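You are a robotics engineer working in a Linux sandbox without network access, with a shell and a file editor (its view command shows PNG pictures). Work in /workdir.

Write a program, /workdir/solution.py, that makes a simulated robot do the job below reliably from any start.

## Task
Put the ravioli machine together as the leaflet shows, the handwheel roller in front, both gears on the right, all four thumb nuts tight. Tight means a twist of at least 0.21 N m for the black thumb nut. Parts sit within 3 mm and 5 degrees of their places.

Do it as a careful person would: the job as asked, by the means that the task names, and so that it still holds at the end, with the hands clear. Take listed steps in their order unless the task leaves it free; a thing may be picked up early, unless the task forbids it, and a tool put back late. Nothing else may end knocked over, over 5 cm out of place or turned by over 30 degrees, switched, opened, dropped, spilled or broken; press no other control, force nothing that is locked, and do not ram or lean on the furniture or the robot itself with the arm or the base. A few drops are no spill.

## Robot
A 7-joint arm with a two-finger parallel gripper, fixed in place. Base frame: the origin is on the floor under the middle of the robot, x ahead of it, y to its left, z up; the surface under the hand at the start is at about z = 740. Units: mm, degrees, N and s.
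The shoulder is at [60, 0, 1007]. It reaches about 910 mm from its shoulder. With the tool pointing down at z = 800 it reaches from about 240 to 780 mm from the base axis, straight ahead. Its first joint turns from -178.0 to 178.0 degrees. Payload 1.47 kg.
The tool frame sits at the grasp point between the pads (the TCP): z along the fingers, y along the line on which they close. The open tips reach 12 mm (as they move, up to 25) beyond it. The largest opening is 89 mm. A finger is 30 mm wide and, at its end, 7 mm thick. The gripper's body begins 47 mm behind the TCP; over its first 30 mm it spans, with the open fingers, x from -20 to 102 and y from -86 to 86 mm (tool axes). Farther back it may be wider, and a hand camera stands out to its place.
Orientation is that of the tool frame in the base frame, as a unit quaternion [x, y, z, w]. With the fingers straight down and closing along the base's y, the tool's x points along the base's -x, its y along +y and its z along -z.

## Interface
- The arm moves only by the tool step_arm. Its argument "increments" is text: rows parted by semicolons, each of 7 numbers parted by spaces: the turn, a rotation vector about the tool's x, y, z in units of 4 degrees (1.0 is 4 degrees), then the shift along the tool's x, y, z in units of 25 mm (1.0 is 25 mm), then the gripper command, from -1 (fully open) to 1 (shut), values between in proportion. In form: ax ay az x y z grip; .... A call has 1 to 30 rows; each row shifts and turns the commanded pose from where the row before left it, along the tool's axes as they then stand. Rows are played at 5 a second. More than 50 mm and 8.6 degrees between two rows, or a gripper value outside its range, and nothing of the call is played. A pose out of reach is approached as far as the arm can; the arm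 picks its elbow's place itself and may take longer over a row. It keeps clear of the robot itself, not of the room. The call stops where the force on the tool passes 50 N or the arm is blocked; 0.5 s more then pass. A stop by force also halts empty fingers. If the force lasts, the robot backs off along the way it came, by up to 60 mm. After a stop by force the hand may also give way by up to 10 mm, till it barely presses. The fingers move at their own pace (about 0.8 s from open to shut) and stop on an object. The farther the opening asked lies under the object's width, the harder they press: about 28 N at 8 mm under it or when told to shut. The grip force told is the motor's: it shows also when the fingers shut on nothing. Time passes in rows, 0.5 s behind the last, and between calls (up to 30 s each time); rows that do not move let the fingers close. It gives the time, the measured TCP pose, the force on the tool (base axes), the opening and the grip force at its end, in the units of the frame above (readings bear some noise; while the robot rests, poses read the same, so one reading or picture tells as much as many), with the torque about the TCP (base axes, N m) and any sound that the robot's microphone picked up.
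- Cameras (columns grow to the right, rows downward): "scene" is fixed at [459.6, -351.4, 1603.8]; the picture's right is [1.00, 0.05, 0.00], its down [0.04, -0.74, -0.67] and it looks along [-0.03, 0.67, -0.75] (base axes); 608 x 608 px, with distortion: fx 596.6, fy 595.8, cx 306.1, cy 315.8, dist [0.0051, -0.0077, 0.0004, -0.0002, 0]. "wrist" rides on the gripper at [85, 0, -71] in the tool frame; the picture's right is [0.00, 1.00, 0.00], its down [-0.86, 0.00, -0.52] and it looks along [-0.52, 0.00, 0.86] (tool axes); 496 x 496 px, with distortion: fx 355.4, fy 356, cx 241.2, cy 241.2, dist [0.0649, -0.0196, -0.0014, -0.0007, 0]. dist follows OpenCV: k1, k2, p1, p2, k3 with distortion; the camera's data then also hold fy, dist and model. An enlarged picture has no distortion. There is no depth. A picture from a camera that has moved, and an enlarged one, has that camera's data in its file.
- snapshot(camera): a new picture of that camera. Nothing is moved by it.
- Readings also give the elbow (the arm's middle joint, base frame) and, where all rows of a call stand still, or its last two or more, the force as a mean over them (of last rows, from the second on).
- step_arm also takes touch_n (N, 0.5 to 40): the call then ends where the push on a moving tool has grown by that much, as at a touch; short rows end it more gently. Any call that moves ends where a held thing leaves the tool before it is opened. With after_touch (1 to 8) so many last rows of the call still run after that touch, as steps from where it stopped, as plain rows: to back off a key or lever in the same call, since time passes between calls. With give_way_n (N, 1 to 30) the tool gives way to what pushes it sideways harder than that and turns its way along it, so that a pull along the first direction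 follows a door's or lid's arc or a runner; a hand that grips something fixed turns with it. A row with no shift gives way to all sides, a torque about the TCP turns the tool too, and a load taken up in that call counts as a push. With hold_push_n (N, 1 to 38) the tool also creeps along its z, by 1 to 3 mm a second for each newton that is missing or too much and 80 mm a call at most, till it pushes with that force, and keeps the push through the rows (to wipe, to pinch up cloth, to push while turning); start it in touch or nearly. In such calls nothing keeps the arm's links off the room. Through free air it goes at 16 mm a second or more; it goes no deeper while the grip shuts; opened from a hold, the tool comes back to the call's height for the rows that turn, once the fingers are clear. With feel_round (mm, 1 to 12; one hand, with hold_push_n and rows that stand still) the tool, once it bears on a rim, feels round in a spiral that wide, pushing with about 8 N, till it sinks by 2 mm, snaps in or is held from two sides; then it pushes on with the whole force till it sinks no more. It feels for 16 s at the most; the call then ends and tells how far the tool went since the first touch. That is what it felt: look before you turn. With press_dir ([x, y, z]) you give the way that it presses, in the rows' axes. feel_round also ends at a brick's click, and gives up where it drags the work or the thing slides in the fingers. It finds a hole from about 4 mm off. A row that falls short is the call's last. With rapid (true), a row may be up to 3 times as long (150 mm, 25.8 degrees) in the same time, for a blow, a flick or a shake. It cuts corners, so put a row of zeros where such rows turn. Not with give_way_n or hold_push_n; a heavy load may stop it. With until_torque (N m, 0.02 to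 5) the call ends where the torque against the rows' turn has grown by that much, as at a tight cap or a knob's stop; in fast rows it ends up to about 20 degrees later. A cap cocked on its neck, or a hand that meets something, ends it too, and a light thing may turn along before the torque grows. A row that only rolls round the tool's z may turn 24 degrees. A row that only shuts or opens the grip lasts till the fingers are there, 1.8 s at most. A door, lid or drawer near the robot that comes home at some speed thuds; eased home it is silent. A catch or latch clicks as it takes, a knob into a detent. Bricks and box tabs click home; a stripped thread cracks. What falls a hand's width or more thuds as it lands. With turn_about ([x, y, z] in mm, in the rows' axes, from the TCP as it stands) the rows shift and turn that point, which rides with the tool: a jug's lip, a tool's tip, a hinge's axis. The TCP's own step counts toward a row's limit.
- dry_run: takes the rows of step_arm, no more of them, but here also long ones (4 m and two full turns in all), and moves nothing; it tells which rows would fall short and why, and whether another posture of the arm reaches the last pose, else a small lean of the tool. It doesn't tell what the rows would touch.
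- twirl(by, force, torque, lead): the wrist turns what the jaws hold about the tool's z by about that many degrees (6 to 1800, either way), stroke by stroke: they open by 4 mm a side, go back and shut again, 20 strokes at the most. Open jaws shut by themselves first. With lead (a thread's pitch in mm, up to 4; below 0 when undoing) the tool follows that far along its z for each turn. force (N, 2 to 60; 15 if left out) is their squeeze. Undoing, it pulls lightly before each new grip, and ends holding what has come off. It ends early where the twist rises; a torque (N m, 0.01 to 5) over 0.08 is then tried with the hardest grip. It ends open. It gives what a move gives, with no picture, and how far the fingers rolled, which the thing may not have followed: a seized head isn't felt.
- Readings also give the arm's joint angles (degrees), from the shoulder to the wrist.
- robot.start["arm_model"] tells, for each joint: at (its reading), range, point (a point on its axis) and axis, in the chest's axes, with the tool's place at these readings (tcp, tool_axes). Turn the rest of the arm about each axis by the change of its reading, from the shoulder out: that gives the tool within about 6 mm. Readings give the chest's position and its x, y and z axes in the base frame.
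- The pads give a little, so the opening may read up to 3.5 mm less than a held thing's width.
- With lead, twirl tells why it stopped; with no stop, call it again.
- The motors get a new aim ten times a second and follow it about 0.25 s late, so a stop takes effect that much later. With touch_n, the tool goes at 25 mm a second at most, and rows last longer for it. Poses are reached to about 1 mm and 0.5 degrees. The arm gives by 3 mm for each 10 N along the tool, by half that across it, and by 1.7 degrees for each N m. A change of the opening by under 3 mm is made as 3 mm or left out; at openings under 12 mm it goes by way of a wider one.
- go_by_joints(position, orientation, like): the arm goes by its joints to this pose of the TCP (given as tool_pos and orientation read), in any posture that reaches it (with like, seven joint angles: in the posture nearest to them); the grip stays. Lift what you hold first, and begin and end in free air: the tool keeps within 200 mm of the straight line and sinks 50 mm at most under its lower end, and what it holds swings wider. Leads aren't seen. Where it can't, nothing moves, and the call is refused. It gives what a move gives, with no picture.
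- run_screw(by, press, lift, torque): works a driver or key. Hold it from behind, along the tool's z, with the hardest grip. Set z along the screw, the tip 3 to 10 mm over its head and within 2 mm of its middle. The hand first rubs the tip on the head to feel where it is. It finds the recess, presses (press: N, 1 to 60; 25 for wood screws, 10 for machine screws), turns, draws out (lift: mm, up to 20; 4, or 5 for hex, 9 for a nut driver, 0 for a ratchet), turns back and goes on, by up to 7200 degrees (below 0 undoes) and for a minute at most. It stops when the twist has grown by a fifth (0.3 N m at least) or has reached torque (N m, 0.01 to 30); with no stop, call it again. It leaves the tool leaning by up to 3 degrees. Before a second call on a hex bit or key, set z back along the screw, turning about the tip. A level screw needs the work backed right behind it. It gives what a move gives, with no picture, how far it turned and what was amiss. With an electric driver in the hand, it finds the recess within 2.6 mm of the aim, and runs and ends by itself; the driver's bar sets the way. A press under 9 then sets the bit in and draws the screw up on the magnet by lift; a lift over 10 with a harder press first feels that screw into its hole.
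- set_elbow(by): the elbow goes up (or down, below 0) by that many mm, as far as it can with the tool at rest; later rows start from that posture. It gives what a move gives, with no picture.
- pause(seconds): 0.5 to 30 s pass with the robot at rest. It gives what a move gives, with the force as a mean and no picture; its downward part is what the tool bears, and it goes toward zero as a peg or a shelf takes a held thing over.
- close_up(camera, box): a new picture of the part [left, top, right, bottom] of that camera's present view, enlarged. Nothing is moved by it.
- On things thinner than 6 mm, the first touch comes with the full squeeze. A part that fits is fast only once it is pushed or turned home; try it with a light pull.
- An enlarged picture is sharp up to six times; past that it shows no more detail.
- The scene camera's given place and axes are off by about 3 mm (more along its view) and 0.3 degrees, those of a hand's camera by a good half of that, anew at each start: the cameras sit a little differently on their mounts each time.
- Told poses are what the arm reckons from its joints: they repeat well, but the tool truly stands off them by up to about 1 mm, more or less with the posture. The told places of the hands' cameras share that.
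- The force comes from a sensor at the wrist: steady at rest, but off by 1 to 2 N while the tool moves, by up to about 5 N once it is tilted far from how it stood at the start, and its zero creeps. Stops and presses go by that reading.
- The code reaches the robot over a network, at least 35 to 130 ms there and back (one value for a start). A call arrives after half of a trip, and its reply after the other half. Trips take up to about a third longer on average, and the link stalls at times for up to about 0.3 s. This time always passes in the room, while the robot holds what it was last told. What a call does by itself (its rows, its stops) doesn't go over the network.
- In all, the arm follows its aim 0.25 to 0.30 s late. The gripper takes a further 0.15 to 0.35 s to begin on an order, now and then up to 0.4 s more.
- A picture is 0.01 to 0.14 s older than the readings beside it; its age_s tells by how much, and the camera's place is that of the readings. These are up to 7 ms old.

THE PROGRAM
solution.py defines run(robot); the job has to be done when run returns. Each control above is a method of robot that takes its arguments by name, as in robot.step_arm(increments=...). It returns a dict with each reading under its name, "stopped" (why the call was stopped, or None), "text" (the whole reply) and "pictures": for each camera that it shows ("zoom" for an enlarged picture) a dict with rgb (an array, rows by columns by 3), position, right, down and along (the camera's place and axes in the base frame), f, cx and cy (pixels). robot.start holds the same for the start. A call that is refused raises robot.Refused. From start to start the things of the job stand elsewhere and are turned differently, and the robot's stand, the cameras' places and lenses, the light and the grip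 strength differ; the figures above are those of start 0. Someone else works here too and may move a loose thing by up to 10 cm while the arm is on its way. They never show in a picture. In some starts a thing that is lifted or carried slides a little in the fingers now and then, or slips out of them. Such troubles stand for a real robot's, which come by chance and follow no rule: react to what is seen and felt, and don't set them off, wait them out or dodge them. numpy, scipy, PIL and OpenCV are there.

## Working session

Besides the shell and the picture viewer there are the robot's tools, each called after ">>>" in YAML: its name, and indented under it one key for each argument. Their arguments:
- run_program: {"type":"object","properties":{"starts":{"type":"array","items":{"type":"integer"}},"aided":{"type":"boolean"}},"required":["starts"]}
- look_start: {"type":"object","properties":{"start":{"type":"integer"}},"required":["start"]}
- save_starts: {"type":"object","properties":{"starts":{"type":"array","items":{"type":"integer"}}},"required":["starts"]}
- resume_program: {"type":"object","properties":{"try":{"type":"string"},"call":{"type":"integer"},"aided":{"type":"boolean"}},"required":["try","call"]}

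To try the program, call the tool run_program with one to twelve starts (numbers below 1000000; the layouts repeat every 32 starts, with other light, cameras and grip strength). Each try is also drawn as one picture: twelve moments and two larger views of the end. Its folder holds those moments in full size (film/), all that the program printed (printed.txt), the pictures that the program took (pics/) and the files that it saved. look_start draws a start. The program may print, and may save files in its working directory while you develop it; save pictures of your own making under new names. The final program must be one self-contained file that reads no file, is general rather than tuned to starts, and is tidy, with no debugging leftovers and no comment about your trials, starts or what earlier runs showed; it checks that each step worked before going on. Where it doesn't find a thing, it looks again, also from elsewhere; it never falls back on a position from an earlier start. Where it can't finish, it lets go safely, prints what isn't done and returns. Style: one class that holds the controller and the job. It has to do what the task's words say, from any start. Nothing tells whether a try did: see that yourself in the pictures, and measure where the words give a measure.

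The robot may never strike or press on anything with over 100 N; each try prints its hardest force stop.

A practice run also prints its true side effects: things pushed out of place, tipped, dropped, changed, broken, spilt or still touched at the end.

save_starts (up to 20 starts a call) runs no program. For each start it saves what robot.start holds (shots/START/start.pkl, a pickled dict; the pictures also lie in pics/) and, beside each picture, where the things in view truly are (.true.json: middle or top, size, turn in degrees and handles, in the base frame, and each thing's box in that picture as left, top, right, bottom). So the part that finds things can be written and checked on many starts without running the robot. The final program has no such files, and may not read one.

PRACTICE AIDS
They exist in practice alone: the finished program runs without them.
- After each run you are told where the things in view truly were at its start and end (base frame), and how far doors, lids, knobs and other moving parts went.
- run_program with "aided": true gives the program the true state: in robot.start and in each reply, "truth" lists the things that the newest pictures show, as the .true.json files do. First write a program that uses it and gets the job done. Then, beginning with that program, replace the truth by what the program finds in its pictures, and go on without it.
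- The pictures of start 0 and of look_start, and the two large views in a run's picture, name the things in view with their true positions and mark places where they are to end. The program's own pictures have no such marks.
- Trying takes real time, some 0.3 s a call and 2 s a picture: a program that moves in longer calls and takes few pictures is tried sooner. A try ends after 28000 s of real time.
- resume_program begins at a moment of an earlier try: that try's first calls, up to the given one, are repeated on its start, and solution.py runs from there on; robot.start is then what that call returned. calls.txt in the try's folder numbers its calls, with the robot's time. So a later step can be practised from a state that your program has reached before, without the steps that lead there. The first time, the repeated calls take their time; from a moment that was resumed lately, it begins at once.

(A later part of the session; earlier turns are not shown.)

```bash
cd /workdir; cat src/p8_job.py
```

```text
# ---------------------------------------------------------------------------
# The job

WIDE = 88
TIGHT = 0.32
THREAD = 1.25
# Where to look for the parts, round by round, in the frame's axes.
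SURVEY = [[(-440, 0), (-220, 0), (0, -110), (220, 0), (440, 0)],
          [(-330, 130), (0, 150), (330, 130), (330, -150), (-330, -150)],
          [(-550, -80), (-150, 100), (-100, -180), (150, 60), (550, -80)]]
DITHERS = [(0, 0), (0, 0), (0, 3), (0, -3)]


class Setback(Exception):
    """A step went wrong; the robot has to look again."""


class Assembler:
    """Keeps track of the things on the table and puts the machine together."""

    def __init__(self, robot):
        self.robot, self.state = robot, robot.start
        self.tool, self.arm = tool_pose(robot.start), make_arm(robot.start)
        self.camera = inverse(self.tool) @ camera_pose(robot.start['pictures']['wrist'])
        self.mount = np.eye(4)
        self.opening, self.squeeze = WIDE, 0
        self.frame, self.region, self.things = None, None, []
        self.unseen = raised_floor(280)
        self.held, self.in_hand, self.way_back = None, None, None
        self.spot = self.tool[:3, 3]
        self.dice = np.random.default_rng(0)

    # -- Moving -------------------------------------------------------------

    def call(self, control, **arguments):
        """Work one of the robot's controls; why it stopped, if it did."""
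        reply = getattr(self.robot, control)(**arguments)
        self.state = {**self.state, **reply}
        self.tool = tool_pose(self.state)
        stopped = reply.get('stopped') or ''
        if self.held:
            self.held.pose = self.tool @ self.in_hand
            self.spot = self.held.pose[:3, 3]
            empty = self.state['opening'] < self.opening - 0.6 * self.squeeze
            if empty or 'left the tool' in stopped:
                part, self.held = self.held, None
                self.opening, self.squeeze = self.opening - self.squeeze, 0
                self.forget(part)
                raise Setback(f'the {part.kind} slipped out of the fingers')
        return stopped

    def step(self, rows, **options):
        grip = max(1 - (self.opening - self.squeeze) / 44.4, -1)
        text = '; '.join(' '.join(f'{value:.4f}' for value in (*row, grip)) for row in rows)
        return self.call('step_arm', increments=text, **options)

    def move(self, *goals, stride=25.0, touch=None):
        """Move in straight lines, stride mm a row; False if a touch ended that."""
        rows = []
        for start, goal in zip((self.tool, *goals), goals):
            change = inverse(start) @ goal
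            way, spin = change[:3, 3], rotation_vector(change)
            count = int(max(np.linalg.norm(way) / stride, np.linalg.norm(spin) / 5)) + 1
            rows += [np.r_[spin / 4, way @ turn(spin, index / count)[:3, :3] / 25] / count
                     for index in range(count)]
        rows.append(np.zeros(6))
        for first in range(0, len(rows), 30):
            stopped = self.step(rows[first:first + 30], **({'touch_n': touch} if touch else {}))
            if touch and 'as much as was asked' in stopped:
                return False
            if stopped:
                raise Setback(stopped)
        return True

    def set_jaws(self, opening):
        if opening != self.opening or self.squeeze:
            self.held, self.opening, self.squeeze = None, opening, 0
            self.step([np.zeros(6)])

    def obstacles(self, without=None):
        things = [thing for thing in self.things if thing is not self.held and thing is not without]
        column = rod((*self.arm.shoulder[:2], 0), self.arm.shoulder + 40 * Z, 75)
        return np.vstack([solids_of(things), self.unseen, column])

    def hull(self, opening):
        """Spheres on the hand and what it holds, few enough to check long ways."""
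        centres, radii = hand_shape(opening).hull
        if self.held:
            more = SHAPES[self.held.kind].hull
            centres = np.vstack([centres, apply(self.in_hand, more[0])])
            radii = np.r_[radii, more[1]]
        return centres[::3], radii[::3]

    def travel(self, goal):
        """Go to the goal: out into free air, across by the joints, and in again."""
        distance, angle = apart(self.tool, goal)
        if distance > 15 or angle > 10:
            solids, hull = np.vstack([self.obstacles(), FLOOR]), self.hull(self.opening)
            way = way_between(self.arm, solids, hull, self.tool, goal, self.state['joint angles'])
            if not way:
                raise Setback('there is no free way for the hand')
            start, end = way
            if start.length:
                self.move(start.pose)
            self.swing(end.pose, end.joints)
            if not end.length:
                return
        if not self.move(goal, touch=8):
            raise Setback('the hand met something on its way')

    def swing(self, pose, joints):
        """Go by the joints; in two halves, if the robot will not go all the way at once."""
        try:
            stopped = self.call('go_by_joints', position=pose[:3, 3].tolist(), like=joints.tolist(),
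                                orientation=Rotation.from_matrix(pose[:3, :3]).as_quat().tolist())
        except self.robot.Refused as refusal:
            halfway = (joints + self.state['joint angles']) / 2
            if np.abs(joints - halfway).max() < 15:
                raise Setback(str(refusal)) from refusal
            self.swing(forward(self.arm, halfway[None])[0][0], halfway)
            self.swing(pose, joints)
        else:
            if stopped:
                raise Setback(stopped)

    # -- Looking ------------------------------------------------------------

    def look(self):
        self.call('snapshot', camera='wrist')
        picture = self.state['pictures']['wrist']
        fingers = hand_shape(max(round(self.state['opening']), 0)).solids[6:]
        return make_view(picture, camera_pose(picture) @ self.mount, moved(fingers, self.tool))

    def view_of(self, point, distance, unlike=(), slant=0):
        """A picture of the point from this far, if possible from another side than those views.
        The list is empty if the camera cannot get there."""
        tilts, cameras = map(np.array, zip(*[
            (tilt, shift(*point) @ side @ turn(X, 180 + tilt) @ roll @ shift(z=-distance))
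            for tilt in (0, 12, 24, 36, 48) for side in spins(Z, 8 if tilt else 1)
            for roll in spins(Z, 12)]))
        tools = cameras @ inverse(self.camera)
        joints = postures(self.arm, tools)
        cost = (strain(self.arm, joints) + np.abs(tilts - slant) / 12
                + np.nan_to_num(np.abs(joints - self.state['joint angles']).max(1)) / 150)
        for view in unlike:
            steps = inverse(view.camera) @ cameras
            cost += 3 * np.exp(-(np.linalg.norm(rotation_vector(steps), axis=1) / 60) ** 2)
            cost += 3 * np.exp(-(np.linalg.norm(steps[:, :3, 3], axis=1) / 120) ** 2)
        gaps = gaps_at(np.vstack([self.obstacles(), FLOOR]), self.hull(WIDE), tools)
        cost[gaps < FREE_AIR] = np.inf
        for index in np.argsort(cost)[:min(8, np.isfinite(cost).sum())]:
            with suppress(Setback):
                self.travel(tools[index])
                self.set_jaws(WIDE)
                return [self.look()]
        return []

    def walls(self, without):
        return solids_of([thing for thing in self.things if thing is not without], 'walls')

    def forget(self, thing):
        self.things = [other for other in self.things if other is not thing]

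    def lacking(self, kind):
        return KIT[kind].count - sum(thing.kind == kind for thing in self.things)

    def loose(self, kind):
        return [thing for thing in self.things if thing.kind == kind and not thing.placed]

    def find_frame(self):
        """Find the red frame, and with its help the error of the hand camera's mount."""
        form, nothing, views = SHAPES['frame'], solids_of([]), []
        for _ in range(3):
            self.call('snapshot', camera='scene')
            for spot in red_spots(self.state['pictures']['scene']):
                for view in self.view_of(spot, 430, views):
                    views.append(view)
                    area = (shift(*spot[:2], TABLE), both(110), both(110))
                    found = search(form, np.eye(4), [view], nothing, area, range(0, 180, 4), 1, 3)
                    sure, pose = best_fit('frame', [found[0][1]], [view], nothing, 2 * FLAT)
                    if sure > CREDIBLE:
                        self.measure_frame(pose)
                        return
        raise Setback('the frame was not found')

    def measure_frame(self, pose):
        if (pose[:3, 3] - self.arm.shoulder) @ pose[:3, 1] < 0:
            pose = pose @ turn(Z, 180)
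        self.unseen = np.vstack([raised_floor(150), moved(LEAFLET_ROOM, pose)])
        views = []
        for _ in range(4):
            views += self.view_of(apply(pose, 70 * Z), 310, views, slant=20)
        if not views:
            raise Setback('the frame cannot be seen from near by')
        self.frame, self.mount = calibrate(pose, views)
        self.things = [make_thing('frame', self.frame, placed=True)]

    def gather(self, views, area, upset):
        """Search the views for what is lacking; with upset, also for parts that fell over."""
        for kind, entry in KIT.items():
            if views and self.lacking(kind):
                within = (self.frame, both(220), (120, 330)) if kind == 'leaflet' else area
                rests = [entry.usual] + (entry.rests if upset else [])
                self.things += find(kind, self.lacking(kind), rests, views, self.things, within)
        return not any(self.lacking(kind) for kind, _ in STEPS)

    def survey(self, upset=False):
        """Look the table over until all parts are known."""
        views = []
        for spots in SURVEY:
            for x, y in spots:
                views += self.view_of(apply(self.frame, (x, y, 0)), 430)
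            if self.gather(views, (self.frame, both(680), (-270, 280)), upset):
                break
        self.unseen = moved(LEAFLET_ROOM, self.frame)[:self.lacking('leaflet')]

    def review(self, spot):
        """Look again at the things around this spot, and for what has gone from there."""
        spot, views = np.r_[spot[:2], TABLE + 10], []
        for reach, distance, slant in ((130, 330, 10), (220, 380, 25)):
            for _ in range(2):
                views += self.view_of(spot, distance, views, slant)
            for part in [thing for thing in self.things if not thing.placed]:
                others = self.walls(part)
                if (np.linalg.norm(part.pose[:3, 3] - spot) < 160
                        and judge(SHAPES[part.kind], part.pose, views, others).seen > 0.6):
                    sure, part.pose = refit(part, views, others)
                    if sure < CREDIBLE:
                        self.forget(part)
            if self.gather(views, (shift(*spot[:2], TABLE), both(reach), both(reach)), True):
                return

    def frame_error(self, view):
        """How far the frame, seen from here, lies off where the arm reckons it to be."""
        seen = fit(SHAPES['frame'], self.frame, [view], self.walls(self.things[0]),
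                   np.array([1, 1, 0.5, 0, 0, 0.2]), reaches=(4, 3, 2, 2))
        return seen @ inverse(self.frame)

    def sight_held(self, view):
        """See whether the part has slid down or turned between the pads."""
        kind, pose, others = self.held.kind, self.held.pose, self.walls(self.held)
        upright = turn(Y, np.degrees(np.arctan2(-self.tool[2, 0], -self.tool[2, 2])))
        pads = self.tool @ shift(z=18) @ upright
        size = np.abs(apply(inverse(pads) @ pose, SHAPES[kind].points)).max()
        slack = np.array([0.1, 0.1, 1, 0.1, 20 / size, 0.1])
        slid = [raised(pads @ turn(Y, tilt / size) @ inverse(pads) @ pose, -sag)
                for sag in (-3, 0, 3, 6, 9) for tilt in (-180, 0, 180)]
        least = CREDIBLE / 2
        for starts in ([pose], slid):
            sure, seen = best_fit(kind, starts, [view], others, slack, pads)
            if sure > least:
                least, self.held.pose, self.in_hand = 1.3 * sure, seen, inverse(self.tool) @ seen

    def sits(self, part, seat):
        """Whether the part is seen on its seat.  If not, it is noted as seen, or as lost."""
        views = [self.look()]
        for _ in range(3):
            error = self.frame_error(views[-1])
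            sure, pose = seat_fit(part.kind, error @ seat, views, self.walls(part))
            part.pose = inverse(error) @ pose
            if sure > CREDIBLE and on_seat(part.pose, seat):
                part.pose, part.placed = seat, True
                return True
            if len(views) < 3:
                views += self.view_of(seat[:3, 3], 270, views, slant=30)
        if sure < CREDIBLE:
            self.forget(part)
        return False

    # -- Taking and laying --------------------------------------------------

    def choose(self, parts, seat, doubt):
        """The part that is easiest to bring to the seat, how to take it and where to lay it.
        The more doubt there is, the likelier another grip than the best is tried."""
        kind = parts[0].kind
        best, landing = (np.inf,), seat @ KIT[kind].landing
        for staged in (False, True):
            for part in parts:
                solids = self.obstacles(part)
                source = make_place(self.arm, kind, part.pose, rocks=KIT[kind].rocks)
                source.cost += doubt * self.dice.random(source.cost.shape)
                stages = stages_for(self.arm, solids, kind, self.region) if staged else []
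                route = plan(self.arm, solids, source, stages,
                             make_place(self.arm, kind, landing, is_seat=True), best[0])
                if route[0] < best[0]:
                    best = (*route, part)
            if best[0] < 2 * REGRIP:
                break
        if np.isinf(best[0]):
            raise Setback(f'no {kind} lies where the hand can take it')
        return best[1:]

    def line_up(self, part, hold):
        """Stand off the part and look closely; False if it needs another hold after all.
        A guard is first seen from farther off, where both its ends show."""
        part.pose, self.spot = hold.place, hold.place[:3, 3]
        views = self.view_of(self.spot, 340) if part.kind == 'guard' else []
        self.set_jaws(min(hold.opening, self.opening))
        self.travel(standoff(self.arm, hold.tool))
        self.set_jaws(hold.opening)
        views.append(self.look())
        pose = refit(part, views, self.walls(part))[1]
        if credit(part.kind, pose, views[-1:], self.walls(part)) < CREDIBLE:
            raise Setback(f'the {part.kind} is not where it was')
        hold.tool = pose @ inverse(part.pose) @ hold.tool
        distance, angle = apart(part.pose, pose)
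        part.pose = hold.place = pose
        place = Record(kind=part.kind, pose=pose, is_seat=False)
        return (distance < 8 and angle < 9 and np.isfinite(
            check_hold(self.arm, self.obstacles(part), place, hold.grip, hold.tool)[0]))

    def take(self, part, hold):
        """Go in from the standoff and shut the fingers on the part."""
        outside = hold.tool @ shift(z=-apart(self.tool, hold.tool)[0])
        if not self.move(outside, hold.tool, touch=6):
            if apart(self.tool, hold.tool)[0] > 2.5:
                self.move(outside)
                raise Setback(f'the fingers met something at the {part.kind}')
            self.move(self.tool @ shift(z=-0.5))
        x, _, z = (inverse(self.tool) @ hold.tool)[:3, 3]
        self.set_jaws(0)
        width, expected = self.state['opening'], hold.grip.width
        if not 0.5 * expected < width < expected + 4 or hold.grip.firm and width < expected - 4:
            self.set_jaws(hold.opening)
            self.move(outside)
            raise Setback(f'the fingers missed the {part.kind}')
        self.held, self.opening, self.way_back = part, round(width), hold
        self.squeeze, self.in_hand = self.opening, inverse(self.tool) @ part.pose
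        if hold.grip.firm:
            self.squeeze = min(KIT[part.kind].squeeze, self.opening)
            self.in_hand = shift(x, 0, z) @ inverse(hold.grip.tool)

    def lift(self, part, hold):
        """Lift the part.  A guard that the pads hold aslant can jam in its rack; the rack is
        then set down a little nearer, where the hand can stand more upright."""
        if not self.move(raised(self.tool, LIFT), touch=20):
            raise Setback(f'the {part.kind} is caught')
        aslant = apart(hold.tool, hold.place @ hold.grip.tool)[1] > 3
        for rack in self.loose('rack') if aslant and part.kind == 'guard' else []:
            views, along_with = [self.look()], part.pose @ inverse(hold.place) @ rack.pose
            stayed, came = (best_fit('rack', [pose], views, self.walls(rack), np.full(6, 3))[0]
                            for pose in (rack.pose, along_with))
            if came > max(stayed, CREDIBLE / 2):
                self.move(stepped_out(self.arm, self.tool, (-LIFT, 0, 20, 0)), stride=5, touch=6)
                self.let_go(hold.opening)
                raise Setback('the rack came up with the guard')

    def lower(self, above, goal, deepest):
        """Feel down to the goal, and round for the way in where the part bears on a rim."""
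        self.move(above, deepest, stride=3, touch=6)
        for _ in range(2):
            if self.tool[2, 3] > goal[2, 3] + 4:
                self.step([np.zeros(6)] * 3, hold_push_n=8, feel_round=4,
                          press_dir=(-self.tool[2, :3]).tolist())
                too_deep = deepest[2, 3] - self.tool[2, 3]
                if too_deep > 1.5:
                    self.move(raised(self.tool, too_deep), stride=5)
        return self.tool[2, 3] <= goal[2, 3] + 4

    def lay(self, hold):
        """Carry the part to its place and set it down, still in the fingers."""
        part, place, solids = self.held, hold.place, np.vstack([self.obstacles(), FLOOR])
        hover = max(free_height(solids, SHAPES[part.kind].hull, place, 11), hold.drop + 15)
        self.travel(raised(hold.tool, hover))
        self.squeeze = min(max(self.squeeze, 8), self.opening)
        for x, y in DITHERS:
            view = self.look()
            self.sight_held(view)
            error = self.frame_error(view) if hold.is_seat else np.eye(4)
            goal = shift(*self.frame[:3, :2] @ (x, y)) @ error @ place @ inverse(self.in_hand)
            sag = np.clip(goal[2, 3] - hold.tool[2, 3], 0, 10)
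            above = raised(goal, hover - sag)
            if self.lower(above, raised(goal, hold.drop), raised(goal, (hold.drop or -1.5) - sag)):
                return place
            self.move(raised(self.tool, above[2, 3] - self.tool[2, 3]), stride=10)
        raise Setback(f'the {part.kind} does not go in')

    def let_go(self, opening):
        self.set_jaws(opening)
        self.back_off()

    def back_off(self):
        self.move(standoff(self.arm, self.tool), stride=15)

    def put_down(self):
        """Lay what the hand holds back where it was; failing that, on what is under it."""
        part = self.held
        try:
            part.pose = self.lay(self.way_back)
        except Setback:
            with suppress(Setback):
                if self.held:
                    self.move(raised(self.tool, TABLE - self.tool[2, 3]), stride=5, touch=6)
        self.let_go(self.way_back.opening)

    # -- The steps ----------------------------------------------------------

    def fingertip_at(self, tips, start, part, touch):
        """Bring the shut fingers straight down to a point of the part, from start mm over it."""
        self.set_jaws(0)
        tools = np.array([shift(*tips) @ turn(Z, rotation_vector(self.frame)[2] + heading)
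                          @ turn(X, 180) @ shift(z=-fingertip(0)) for heading in (-90, 90)])
        cost = strain(self.arm, postures(self.arm, tools))
        cost[hand_gaps(self.obstacles(part), 0, tools) < LEAST_GAP] = np.inf
        if np.isinf(cost.min()):
            raise Setback(f'the fingers cannot get at the {part.kind}')
        self.travel(raised(tools[cost.argmin()], start))
        self.move(tools[cost.argmin()], stride=3, touch=touch)

    def jiggle_pan(self, y):
        """Press on the pan's floor and drag it to and fro, so that it drops between its rails."""
        over = shift(*apply(self.frame, (0, y, 17 + fingertip(0))) - self.tool[:3, 3]) @ self.tool
        self.move(over, raised(over, -9), stride=3, touch=3)
        across = np.r_[0, 0, 0, self.frame[:3, 0] @ self.tool[:3, :3] / 25]
        self.step(np.outer((0, 0, 2, 1.5, 0, -2, -3, -2, 0, 2, 0.5, 0), across), hold_push_n=5)
        self.move(over, stride=5)

    def push_home(self, part, seat):
        """With a fingertip: the pan slides in from the front, all else goes down."""
        if part.kind == 'pan':
            self.fingertip_at(apply(self.frame, (0, 22, 17)), 25, part, 8)
            self.jiggle_pan(22)
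            self.move(shift(*35.5 * self.frame[:3, 1]) @ self.tool, stride=4, touch=8)
            self.jiggle_pan(-25)
            self.move(raised(self.tool, 150))
        else:
            high = part.pose[2, 3] - seat[2, 3]
            self.fingertip_at(apply(seat, KIT[part.kind].button), high + 15, part, 15)
            self.back_off()

    def tighten(self):
        """Turn the nut in the fingers until it no longer yields to the twist."""
        self.held, self.opening, self.squeeze = None, self.opening + 8, 0
        for _ in range(7):
            self.call('twirl', by=1800, force=15, torque=TIGHT, lead=THREAD)
            if 'rose to the torque' in self.state['text'] and self.state['fingers rolled'] < 30:
                return True
        return False

    def install(self, kind, seat, doubt):
        """One go at bringing a part to this seat; whether it now sits there."""
        if not self.loose(kind):
            self.survey(upset=True)
        there = [part for part in self.loose(kind) if over_seat(part.pose, seat)]
        if there and not there[0].pushed and (kind == 'pan' or KIT[kind].button):
            there[0].pushed = True
            self.push_home(there[0], seat)
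            return self.sits(there[0], seat)
        if not self.loose(kind):
            raise Setback(f'a {kind} is missing')
        taking, laying, part = self.choose(there or self.loose(kind), seat, doubt)
        if not self.line_up(part, taking):
            return False
        self.take(part, taking)
        if not (kind == 'nut' and laying.is_seat and over_seat(part.pose, seat, 3)):
            self.lift(part, taking)
            part.pose, part.pushed = self.lay(laying), False
        tight = kind != 'nut' or not laying.is_seat or self.tighten()
        self.let_go(max(laying.opening, 43 * (kind == 'nut')))
        if not tight:
            raise Setback('the nut does not get tight')
        if kind == 'pan' and laying.is_seat:
            self.push_home(part, seat)
        if not laying.is_seat or self.sits(part, seat):
            return laying.is_seat
        raise Setback(f'the {kind} does not sit right')

    def recover(self, kind, seat):
        """Free the hand and find out how things lie now."""
        if self.held:
            with suppress(Setback):
                self.put_down()
        if self.lacking(kind) and np.linalg.norm((self.spot - seat[:3, 3])[:2]) < 60:
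            views = []
            for _ in range(2):
                views += self.view_of(seat[:3, 3], 270, views, slant=30)
            sure, pose = seat_fit(kind, seat, views, self.walls(None))
            if sure > CREDIBLE:
                self.things.append(make_thing(kind, pose))
        if not any(over_seat(part.pose, seat) for part in self.loose(kind)):
            self.review(self.spot)

    def fill(self, kind, seat):
        """Keep trying until a part of this kind sits on the seat."""
        for attempt in range(14):
            try:
                if self.install(kind, seat, max(attempt - 2, 0) / 2):
                    return
            except Setback as setback:
                print(f'Setback: {setback}.')
                self.recover(kind, seat)
        raise Setback(f'a {kind} could not be put in')

    def to_do(self):
        return [(kind, self.frame @ seat) for kind, seats in STEPS for seat in seats
                if not any(thing.placed and np.allclose(thing.pose, self.frame @ seat)
                           for thing in self.things)]

    def assemble(self):
        if self.region is None:
            self.find_frame()
            self.survey()
            places = np.float32([thing.pose[:2, 3] for thing in self.things])
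            self.region = cv2.convexHull(places)[:, 0]
        for kind, seat in self.to_do():
            self.fill(kind, seat)

    def finish(self):
        """Leave the hand empty and clear of everything, and tell how far the job got."""
        with suppress(Setback):
            if self.held:
                self.put_down()
        if self.frame is None:
            print('Not done: nothing has been put together.')
            return
        self.view_of(apply(self.frame, 100 * Z), 430)
        left = [kind for kind, _ in self.to_do()]
        print(f'Not done: {", ".join(left)}.' if left else 'The machine is put together.')


def run(robot):
    assembler = Assembler(robot)
    try:
        assembler.assemble()
    except Setback as setback:
        print(f'Giving up: {setback}.')
    assembler.finish()
```

```bash
cd /workdir; cat src/p6_plan.py src/p7_find.py
```

```text
# ---------------------------------------------------------------------------
# Planning

RETREATS = (90.0, 60.0, 35.0)
LIFT = 45.0
REGRIP = 7.0
LEAST_GAP = 0.7
FREE_AIR = 25.0
FLOOR = box(both(2000), both(2000), (0, TABLE))
LEAFLET_ROOM = box(both(350), (170, 500), (0, 310))
# Moves into free air: up, back along the fingers, toward the robot, and leaning outward.
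STEPS_OUT = np.array([step for step in itertools.product(
    (0, 25, 55, 95, 150, 220), (0, 45, 100), (0, 35, 80, -40, -90), (0, 15, 35, -20, -45))
    if abs(step[2]) <= step[0] + step[1]])


def raised_floor(height):
    return moved(FLOOR, shift(z=height))


def raised(pose, height):
    return shift(z=height) @ pose


def gaps_at(solids, hull, poses, most=30.0):
    """The gap between a hull and the solids at each of the poses."""
    poses = np.asarray(poses)
    centres, radii = hull
    points = centres @ poses[:, :3, :3].transpose(0, 2, 1) + poses[:, None, :3, 3]
    low, high = points.min((0, 1)), points.max((0, 1))
    extent = (solids[:, 12:15, None] * np.abs(solids[:, 3:12].reshape(-1, 3, 3))).sum(1)
    near = np.abs(solids[:, :3] - (low + high) / 2) < (high - low) / 2 + extent + most + radii.max()
    return clearances(solids[near.all(1)], points, radii, most)


def free_height(solids, hull, pose, margin):
    """How far over the pose the hull is clear of the solids for good."""
    heights = np.arange(0, 200, 4.0)
    tight = gaps_at(solids, hull, [raised(pose, height) for height in heights], margin) < margin
    return heights[tight].max(initial=0) + 4


def standoff(arm, tool):
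    """The pose drawn back along the fingers, as far as the arm easily can."""
    poses = np.array([tool @ shift(z=-back) for back in RETREATS])
    fine = np.isfinite(strain(arm, postures(arm, poses)))
    return poses[fine.argmax() if fine.any() else -1]


def stepped_out(arm, pose, step):
    lift, back, pull, lean = step
    inward = unit((arm.shoulder - pose[:3, 3]) * (1, 1, 0))
    result = turn(np.cross(Z, inward), lean) @ pose
    result[:3, 3] = pose[:3, 3] + lift * Z - back * pose[:3, 2] + pull * inward
    return result


def exits(arm, solids, hull, pose):
    """Poses in free air that a straight move joins to this one: a few at a time, ever farther."""
    def margins(poses):
        joints = postures(arm, np.array(poses))
        known = np.nan_to_num(joints)
        spare = np.where(np.isnan(joints[:, 0]), -np.inf, arm.stretch - stretch(arm, known))
        return joints, np.c_[gaps_at(solids, hull, poses), spare,
                             clearances(solids, *arm_spheres(arm, known))]

    least = np.minimum(margins([pose])[1][0] - 1, (10, 4, 5))
    lengths = np.abs(STEPS_OUT) @ (1, 1.5, 1.2, 4)
    for low, high in itertools.pairwise((-1, 0, 30, 60, 100, 160, 230, 320, 450, 800)):
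        chosen = np.flatnonzero((low < lengths) & (lengths <= high))
        chosen = chosen[np.argsort((lengths - 1.1 * STEPS_OUT[:, 0])[chosen])]
        poses = [stepped_out(arm, pose, step) for step in STEPS_OUT[chosen]]
        joints, room = margins(poses)
        easy = np.isfinite(strain(arm, joints))
        clear = (index for index in np.flatnonzero((room > (FREE_AIR, 4, 5)).all(1))
                 if (margins([stepped_out(arm, pose, part * STEPS_OUT[chosen[index]])
                              for part in np.linspace(0.1, 0.9, 7)])[1] >= least).all())
        yield [Record(pose=poses[index], joints=joints[index], easy=easy[index],
                      length=lengths[chosen[index]]) for index in itertools.islice(clear, 2)]


def free_swing(arm, solids, hull, first, last):
    line = np.linspace(first, last, int(np.abs(last - first).max() / 3) + 2)
    return (clearances(solids, *arm_spheres(arm, line)).min() > 5
            and gaps_at(solids, hull, forward(arm, line)[0]).min() > FREE_AIR - 5)


def way_between(arm, solids, hull, pose, goal, joints):
    """The nearest exits from the pose and from the goal that a free swing of the joints links."""
    starts, ends = [], []
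    for new_starts, new_ends in zip(exits(arm, solids, hull, pose), exits(arm, solids, hull, goal)):
        new_ends = [end for end in new_ends if end.easy]
        starts += new_starts
        pairs = [*itertools.product(starts, new_ends), *itertools.product(new_starts, ends)]
        ends += new_ends
        for start, end in sorted(pairs, key=lambda pair: pair[0].length + pair[1].length):
            roll = joints[6] + (start.joints[6] - joints[6] + 180) % 360 - 180
            first = np.r_[start.joints[:6], roll] if start.length else np.array(joints)
            if free_swing(arm, solids, hull, first, end.joints):
                return start, end
    return None


def make_place(arm, kind, pose, is_seat=False, rocks=(0,)):
    """All ways to hold a part at this pose, with what each asks of the arm.  Rows are the
    part's twins and leans, columns its grips; check_hold adds the cost of a tight squeeze."""
    grips = KIT[kind].grips
    pads = shift(z=18)
    leans = np.array([pads @ turn(X, angle) @ inverse(pads) for angle in rocks])
    tools = pose @ KIT[kind].twins[:, None, None] @ np.array([grip.tool for grip in grips])
    tools = (tools @ leans[:, None]).reshape(-1, len(grips), 4, 4)
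    cost, rocked = np.full(tools.shape[:2], np.inf), np.tile(np.abs(rocks), len(KIT[kind].twins))
    maybe, over = tools[..., 2, 2] < -0.4, LIFT
    stays_cocked = [grip.firm and grip.width > 10 for grip in grips]
    maybe[np.ix_(rocked > 0, stays_cocked)] = False
    if is_seat:
        maybe = (tools[..., 2, 2] < 0.05) & [grip.firm for grip in grips]
        over = min(70, TABLE + 165 - pose[2, 3])
    for lift, back, share in ((0, 0, 0.5), (0, RETREATS[-1], 0.25), (over, 0, 0.25)):
        more = strain(arm, postures(arm, raised(tools[maybe], lift) @ shift(z=-back)))
        cost[maybe] = np.nan_to_num(cost[maybe], posinf=0) + share * more
        maybe = np.isfinite(cost)
    cost += rocked[:, None] ** 1.5 / 2
    return Record(kind=kind, pose=pose, is_seat=is_seat, tools=tools, cost=cost, holds={})


def opening_for(place, grip):
    return max(grip.width + 6, 13) if place.is_seat else max(grip.width + 10, 20)


def hand_gaps(solids, opening, tools):
    """The hand's gap at each pose; the table, whose height is well known, may come closer."""
    centres, radii = hull = hand_shape(opening).hull
    tools = np.asarray(tools)
    lowest = (tools[:, 2, :3] @ centres.T - radii).min(1) + tools[:, 2, 3]
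    return np.minimum(gaps_at(solids, hull, tools, 10), 2 * (lowest - TABLE))


def check_hold(arm, solids, place, grip, tool):
    """The cost of the squeeze that the hand gets into here, and how far over the place it has
    to let go."""
    opening = opening_for(place, grip)
    drops = np.arange(KIT[place.kind].drop * place.is_seat, -1, -1.5).clip(0)
    if hand_gaps(solids, opening, [raised(tool, drops[0])])[0] < LEAST_GAP:
        return np.inf, 0
    gaps = np.minimum.accumulate(hand_gaps(solids, opening, [raised(tool, drop) for drop in drops]))
    costs = np.where(gaps < LEAST_GAP, np.inf, 4 * np.exp(-gaps / 2.5) + 0.2 * drops)
    drop = drops[costs.argmin()]
    backward = np.array([tool @ shift(z=-back) for back in (0, 12, *RETREATS)])
    upward = [raised(tool, drop + lift) for lift in (12, 28, 48, 70, 100)]
    part = moved(SHAPES[place.kind].solids, place.pose)
    gap = min(gaps_at(part, hand_shape(opening).hull, backward, 5).min(),
              hand_gaps(solids, opening, raised(backward[1:], drop)).min(),
              hand_gaps(solids, grip.width, upward).min())
    if gap > LEAST_GAP:
        gap = min(gap, clearances(solids, *arm_spheres(arm, postures(arm, tool[None])))[0])
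    return (costs.min() + 2 * np.exp(-gap) if gap > LEAST_GAP else np.inf), drop


def best_route(source, stages, seat):
    """The cheapest way from the source to the seat, laid down three times at most: its cost, and
    the place and grip of each taking and laying."""
    effort = np.array([grip.cost for grip in KIT[seat.kind].grips])
    table = np.array([stage.cost.min(0) for stage in stages])
    held, laid = [source.cost.min(0) + effort], []
    for _ in range(3 if stages else 0):
        laid.append(held[-1] + table)
        held.append((laid[-1].min(1)[:, None] + table).min(0) + effort + REGRIP)
    totals = np.array(held) + seat.cost.min(0)
    regrips, grip = np.unravel_index(totals.argmin(), totals.shape)
    route = [(seat, grip)]
    for costs in laid[:regrips][::-1]:
        stage = (costs.min(1) + table[:, grip]).argmin()
        route += [(stages[stage], grip), (stages[stage], costs[stage].argmin())]
        grip = route[-1][1]
    return totals.min(), [(source, grip)] + route[::-1]


def plan(arm, solids, source, stages, seat, limit=np.inf):
    """The cost of the best route whose holds are all clear, and its first taking and laying."""
    while True:
        cost, route = best_route(source, stages, seat)
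        if cost >= limit:
            return np.inf, None, None
        holds = [(place, (place.cost[:, grip].argmin(), grip)) for place, grip in route]
        unchecked = [(place, key) for place, key in holds if key not in place.holds]
        if not unchecked:
            return (cost, *(place.holds[key] for place, key in holds[:2]))
        place, key = unchecked[-1 if unchecked[-1][0] is seat else 0]
        grip, tool = KIT[place.kind].grips[key[1]], place.tools[key]
        more, drop = check_hold(arm, solids, place, grip, tool)
        place.cost[key] += more
        twin = KIT[place.kind].twins[key[0] * len(KIT[place.kind].twins) // len(place.tools)]
        place.holds[key] = Record(grip=grip, tool=tool, drop=drop, is_seat=place.is_seat,
                                  place=place.pose @ twin, opening=opening_for(place, grip))


def stages_for(arm, solids, kind, region):
    """Free places on the table, inside the outline region, to lay a part down and grip anew."""
    xs, ys = (np.arange(low, high, 25.0) for low, high in zip(region.min(0), region.max(0)))
    spots = np.array([(x, y, TABLE + 8) for x in xs for y in ys
                      if cv2.pointPolygonTest(region, (x, y), False) > 0])
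    size = np.linalg.norm(SHAPES[kind].hull[0][:, :2], axis=1).max()
    merit = (clearances(solids, spots[:, None], 0.0, size + 70)
             - 0.15 * np.abs(np.linalg.norm(spots[:, :2] - arm.shoulder[:2], axis=1) - 520))
    poses = []
    for _ in range(3):
        x, y, _ = spots[merit.argmax()]
        merit[np.hypot(spots[:, 0] - x, spots[:, 1] - y) < 100] = -np.inf
        poses += [shift(x, y, TABLE) @ spin @ rest for spin in spins(Z, 10)
                  for rest in KIT[kind].rests]
    free = gaps_at(solids, SHAPES[kind].hull, poses) > 10
    return [make_place(arm, kind, pose) for pose in itertools.compress(poses, free)]


# ---------------------------------------------------------------------------
# Finding things

FLAT = np.array([8, 8, 0, 0, 0, 10])
CREDIBLE = 0.27


def camera_pose(picture):
    return pose_of([picture['right'], picture['down'], picture['along']], picture['position'])


def make_thing(kind, pose, placed=False):
    return Record(kind=kind, pose=pose, placed=placed, pushed=False)


def red_spots(picture):
    """Where the large red patches of a picture are, the largest first."""
    view = make_view(picture, camera_pose(picture), solids_of([]))
    red = cv2.morphologyEx(np.uint8(view.colours['red'] > 0.5), cv2.MORPH_OPEN, np.ones((3, 3)))
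    _, _, sizes, centres = cv2.connectedComponentsWithStats(red)
    eye = view.camera[:3, 3]
    ways = [ray(view, centres[1 + index]) for index in np.argsort(-sizes[1:, 4])[:3]]
    return [eye + way * (TABLE + 50 - eye[2]) / way[2] for way in ways]


def credit(kind, pose, views, others):
    """How far the pictures bear out a thing at this pose; about a half if it is there."""
    found = judge(SHAPES[kind], pose, views, others)
    return found.edges * (0.3 + 0.7 * found.colour) * found.seen / (found.seen + 0.25)


def best_fit(kind, starts, views, others, slack, basis=None):
    """The credit and the pose of the best fit from these starts."""
    poses = [fit(SHAPES[kind], pose, views, others, slack, basis) for pose in starts]
    credits = [credit(kind, pose, views, others) for pose in poses]
    return max(credits), poses[np.argmax(credits)]


def collides(kind, pose, things):
    """Whether a thing at this pose would be inside one of the others."""
    solids = solids_of([thing for thing in things if {thing.kind, kind} != {'guard', 'rack'}
                        and not ('cradle' in (thing.kind, kind) and 'roller' in thing.kind + kind)])
    alike = solids_of([thing for thing in things if thing.kind == kind])
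    hull = SHAPES[kind].hull
    return gaps_at(solids, hull, [pose])[0] < -4 or gaps_at(alike, hull, [pose])[0] < 0.5


def find(kind, count, rests, views, things, area):
    """Up to count more things of a kind, lying in the area in one of these ways."""
    others, found = solids_of(things, 'walls'), []
    for rest in rests:
        headings = KIT[kind].headings
        if rest[2, 2] < 0.9:
            headings = range(0, 360, headings.step)
        for score, pose in search(SHAPES[kind], rest, views, others, area, headings, count + 8,
                                  KIT[kind].cell):
            sure, pose = best_fit(kind, [pose], views, others, FLAT)
            if sure > CREDIBLE:
                found.append((sure + 0.3 * score, pose))
    new = []
    for _, pose in sorted(found, key=lambda entry: -entry[0]):
        if len(new) < count and not collides(kind, pose, things + new):
            new.append(make_thing(kind, pose))
    return new


def slid_along(pose, view, others):
    """An upright guard, moved lengthwise to where its top edge shows, by its colour or, in
    a glare, by its two sides.  What shows between the guard and the camera may be its end."""
    steps, slides = np.arange(-130.0, 130), np.arange(-50.0, 51)[:, None]
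    top = apply(pose, steps[:, None] * X + 49.5 * Z)
    sides = [edge_offsets(view, top + 2 * side * pose[:3, 1], pose[:3, 0], 2) for side in SIDES]
    lined = np.min([sure * (np.abs(offsets) < 1.3) for offsets, sure, _ in sides], 0)
    tinted = pick(view.colours['wood'], project(view, top)[0][:, None])[:, 0]
    shows = (np.clip(2 * tinted + lined, 0, 1) - 0.5) * in_sight(view, top, others)
    eye = apply(inverse(pose), view.camera[:3, 3])[0]
    between = (steps - slides) * (steps - eye) < 0
    match = np.where(np.abs(steps - slides) < 76, shows, between * shows.clip(0))
    return pose @ shift(slides[(match - np.abs(slides) / 5000).sum(1).argmax(), 0])


def refit(thing, views, others):
    """The credit and the pose of a thing that lies about where it was last seen."""
    origin = shift(*thing.pose[:2, 3], TABLE)
    entry = KIT[thing.kind]
    near = search(SHAPES[thing.kind], inverse(origin) @ thing.pose, views, others,
                  (origin, both(18), both(18)), entry.headings.step * np.arange(-4, 5), 2, 1.5)
    starts = [thing.pose] + [pose for _, pose in near]
    sure, pose = best_fit(thing.kind, starts, views, others, FLAT)
    if thing.kind == 'guard' and pose[2, 2] > 0.9:
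        sure, pose = best_fit('guard', [slid_along(pose, views[0], others)], views, others, FLAT)
    return sure, min(pose @ entry.twins, key=lambda twin: apart(twin, thing.pose)[1])


def on_seat(pose, seat):
    return np.linalg.norm((pose - seat)[:3, 3]) < 2.5 and pose[2, 2] > np.cos(np.radians(3))


def over_seat(pose, seat, within=25):
    x, y, z = (pose - seat)[:3, 3]
    return np.hypot(x, y) < within and z > -5 and pose[2, 2] > 0.9


def seat_fit(kind, seat, views, others):
    """The credit and the pose of a part on its seat or, if that is clearly better, off it."""
    slack = np.array([0.15, 0.15, 1.5, 0.5, 0.5, 3])
    spots = [seat @ turn(Z, heading) for heading in (KIT[kind].headings if kind == 'nut' else [0])]
    sure, pose = best_fit(kind, spots, views, others, slack, seat)
    offs = [shift(z=high) for high in (4, 8, 12, 17, 22, 28)]
    if kind == 'pan':
        offs = [shift(y=-out, z=high) for out in (4, 8, 14, 22) for high in (0, 4)]
    if len(views) > 1:
        slack = np.array([2, 2, 3, 3, 3, 3])
    more, other = best_fit(kind, [spot @ off for spot in spots for off in offs], views, others,
                           slack, seat)
    return (more, other) if more > 1.15 * sure else (sure, pose)
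```

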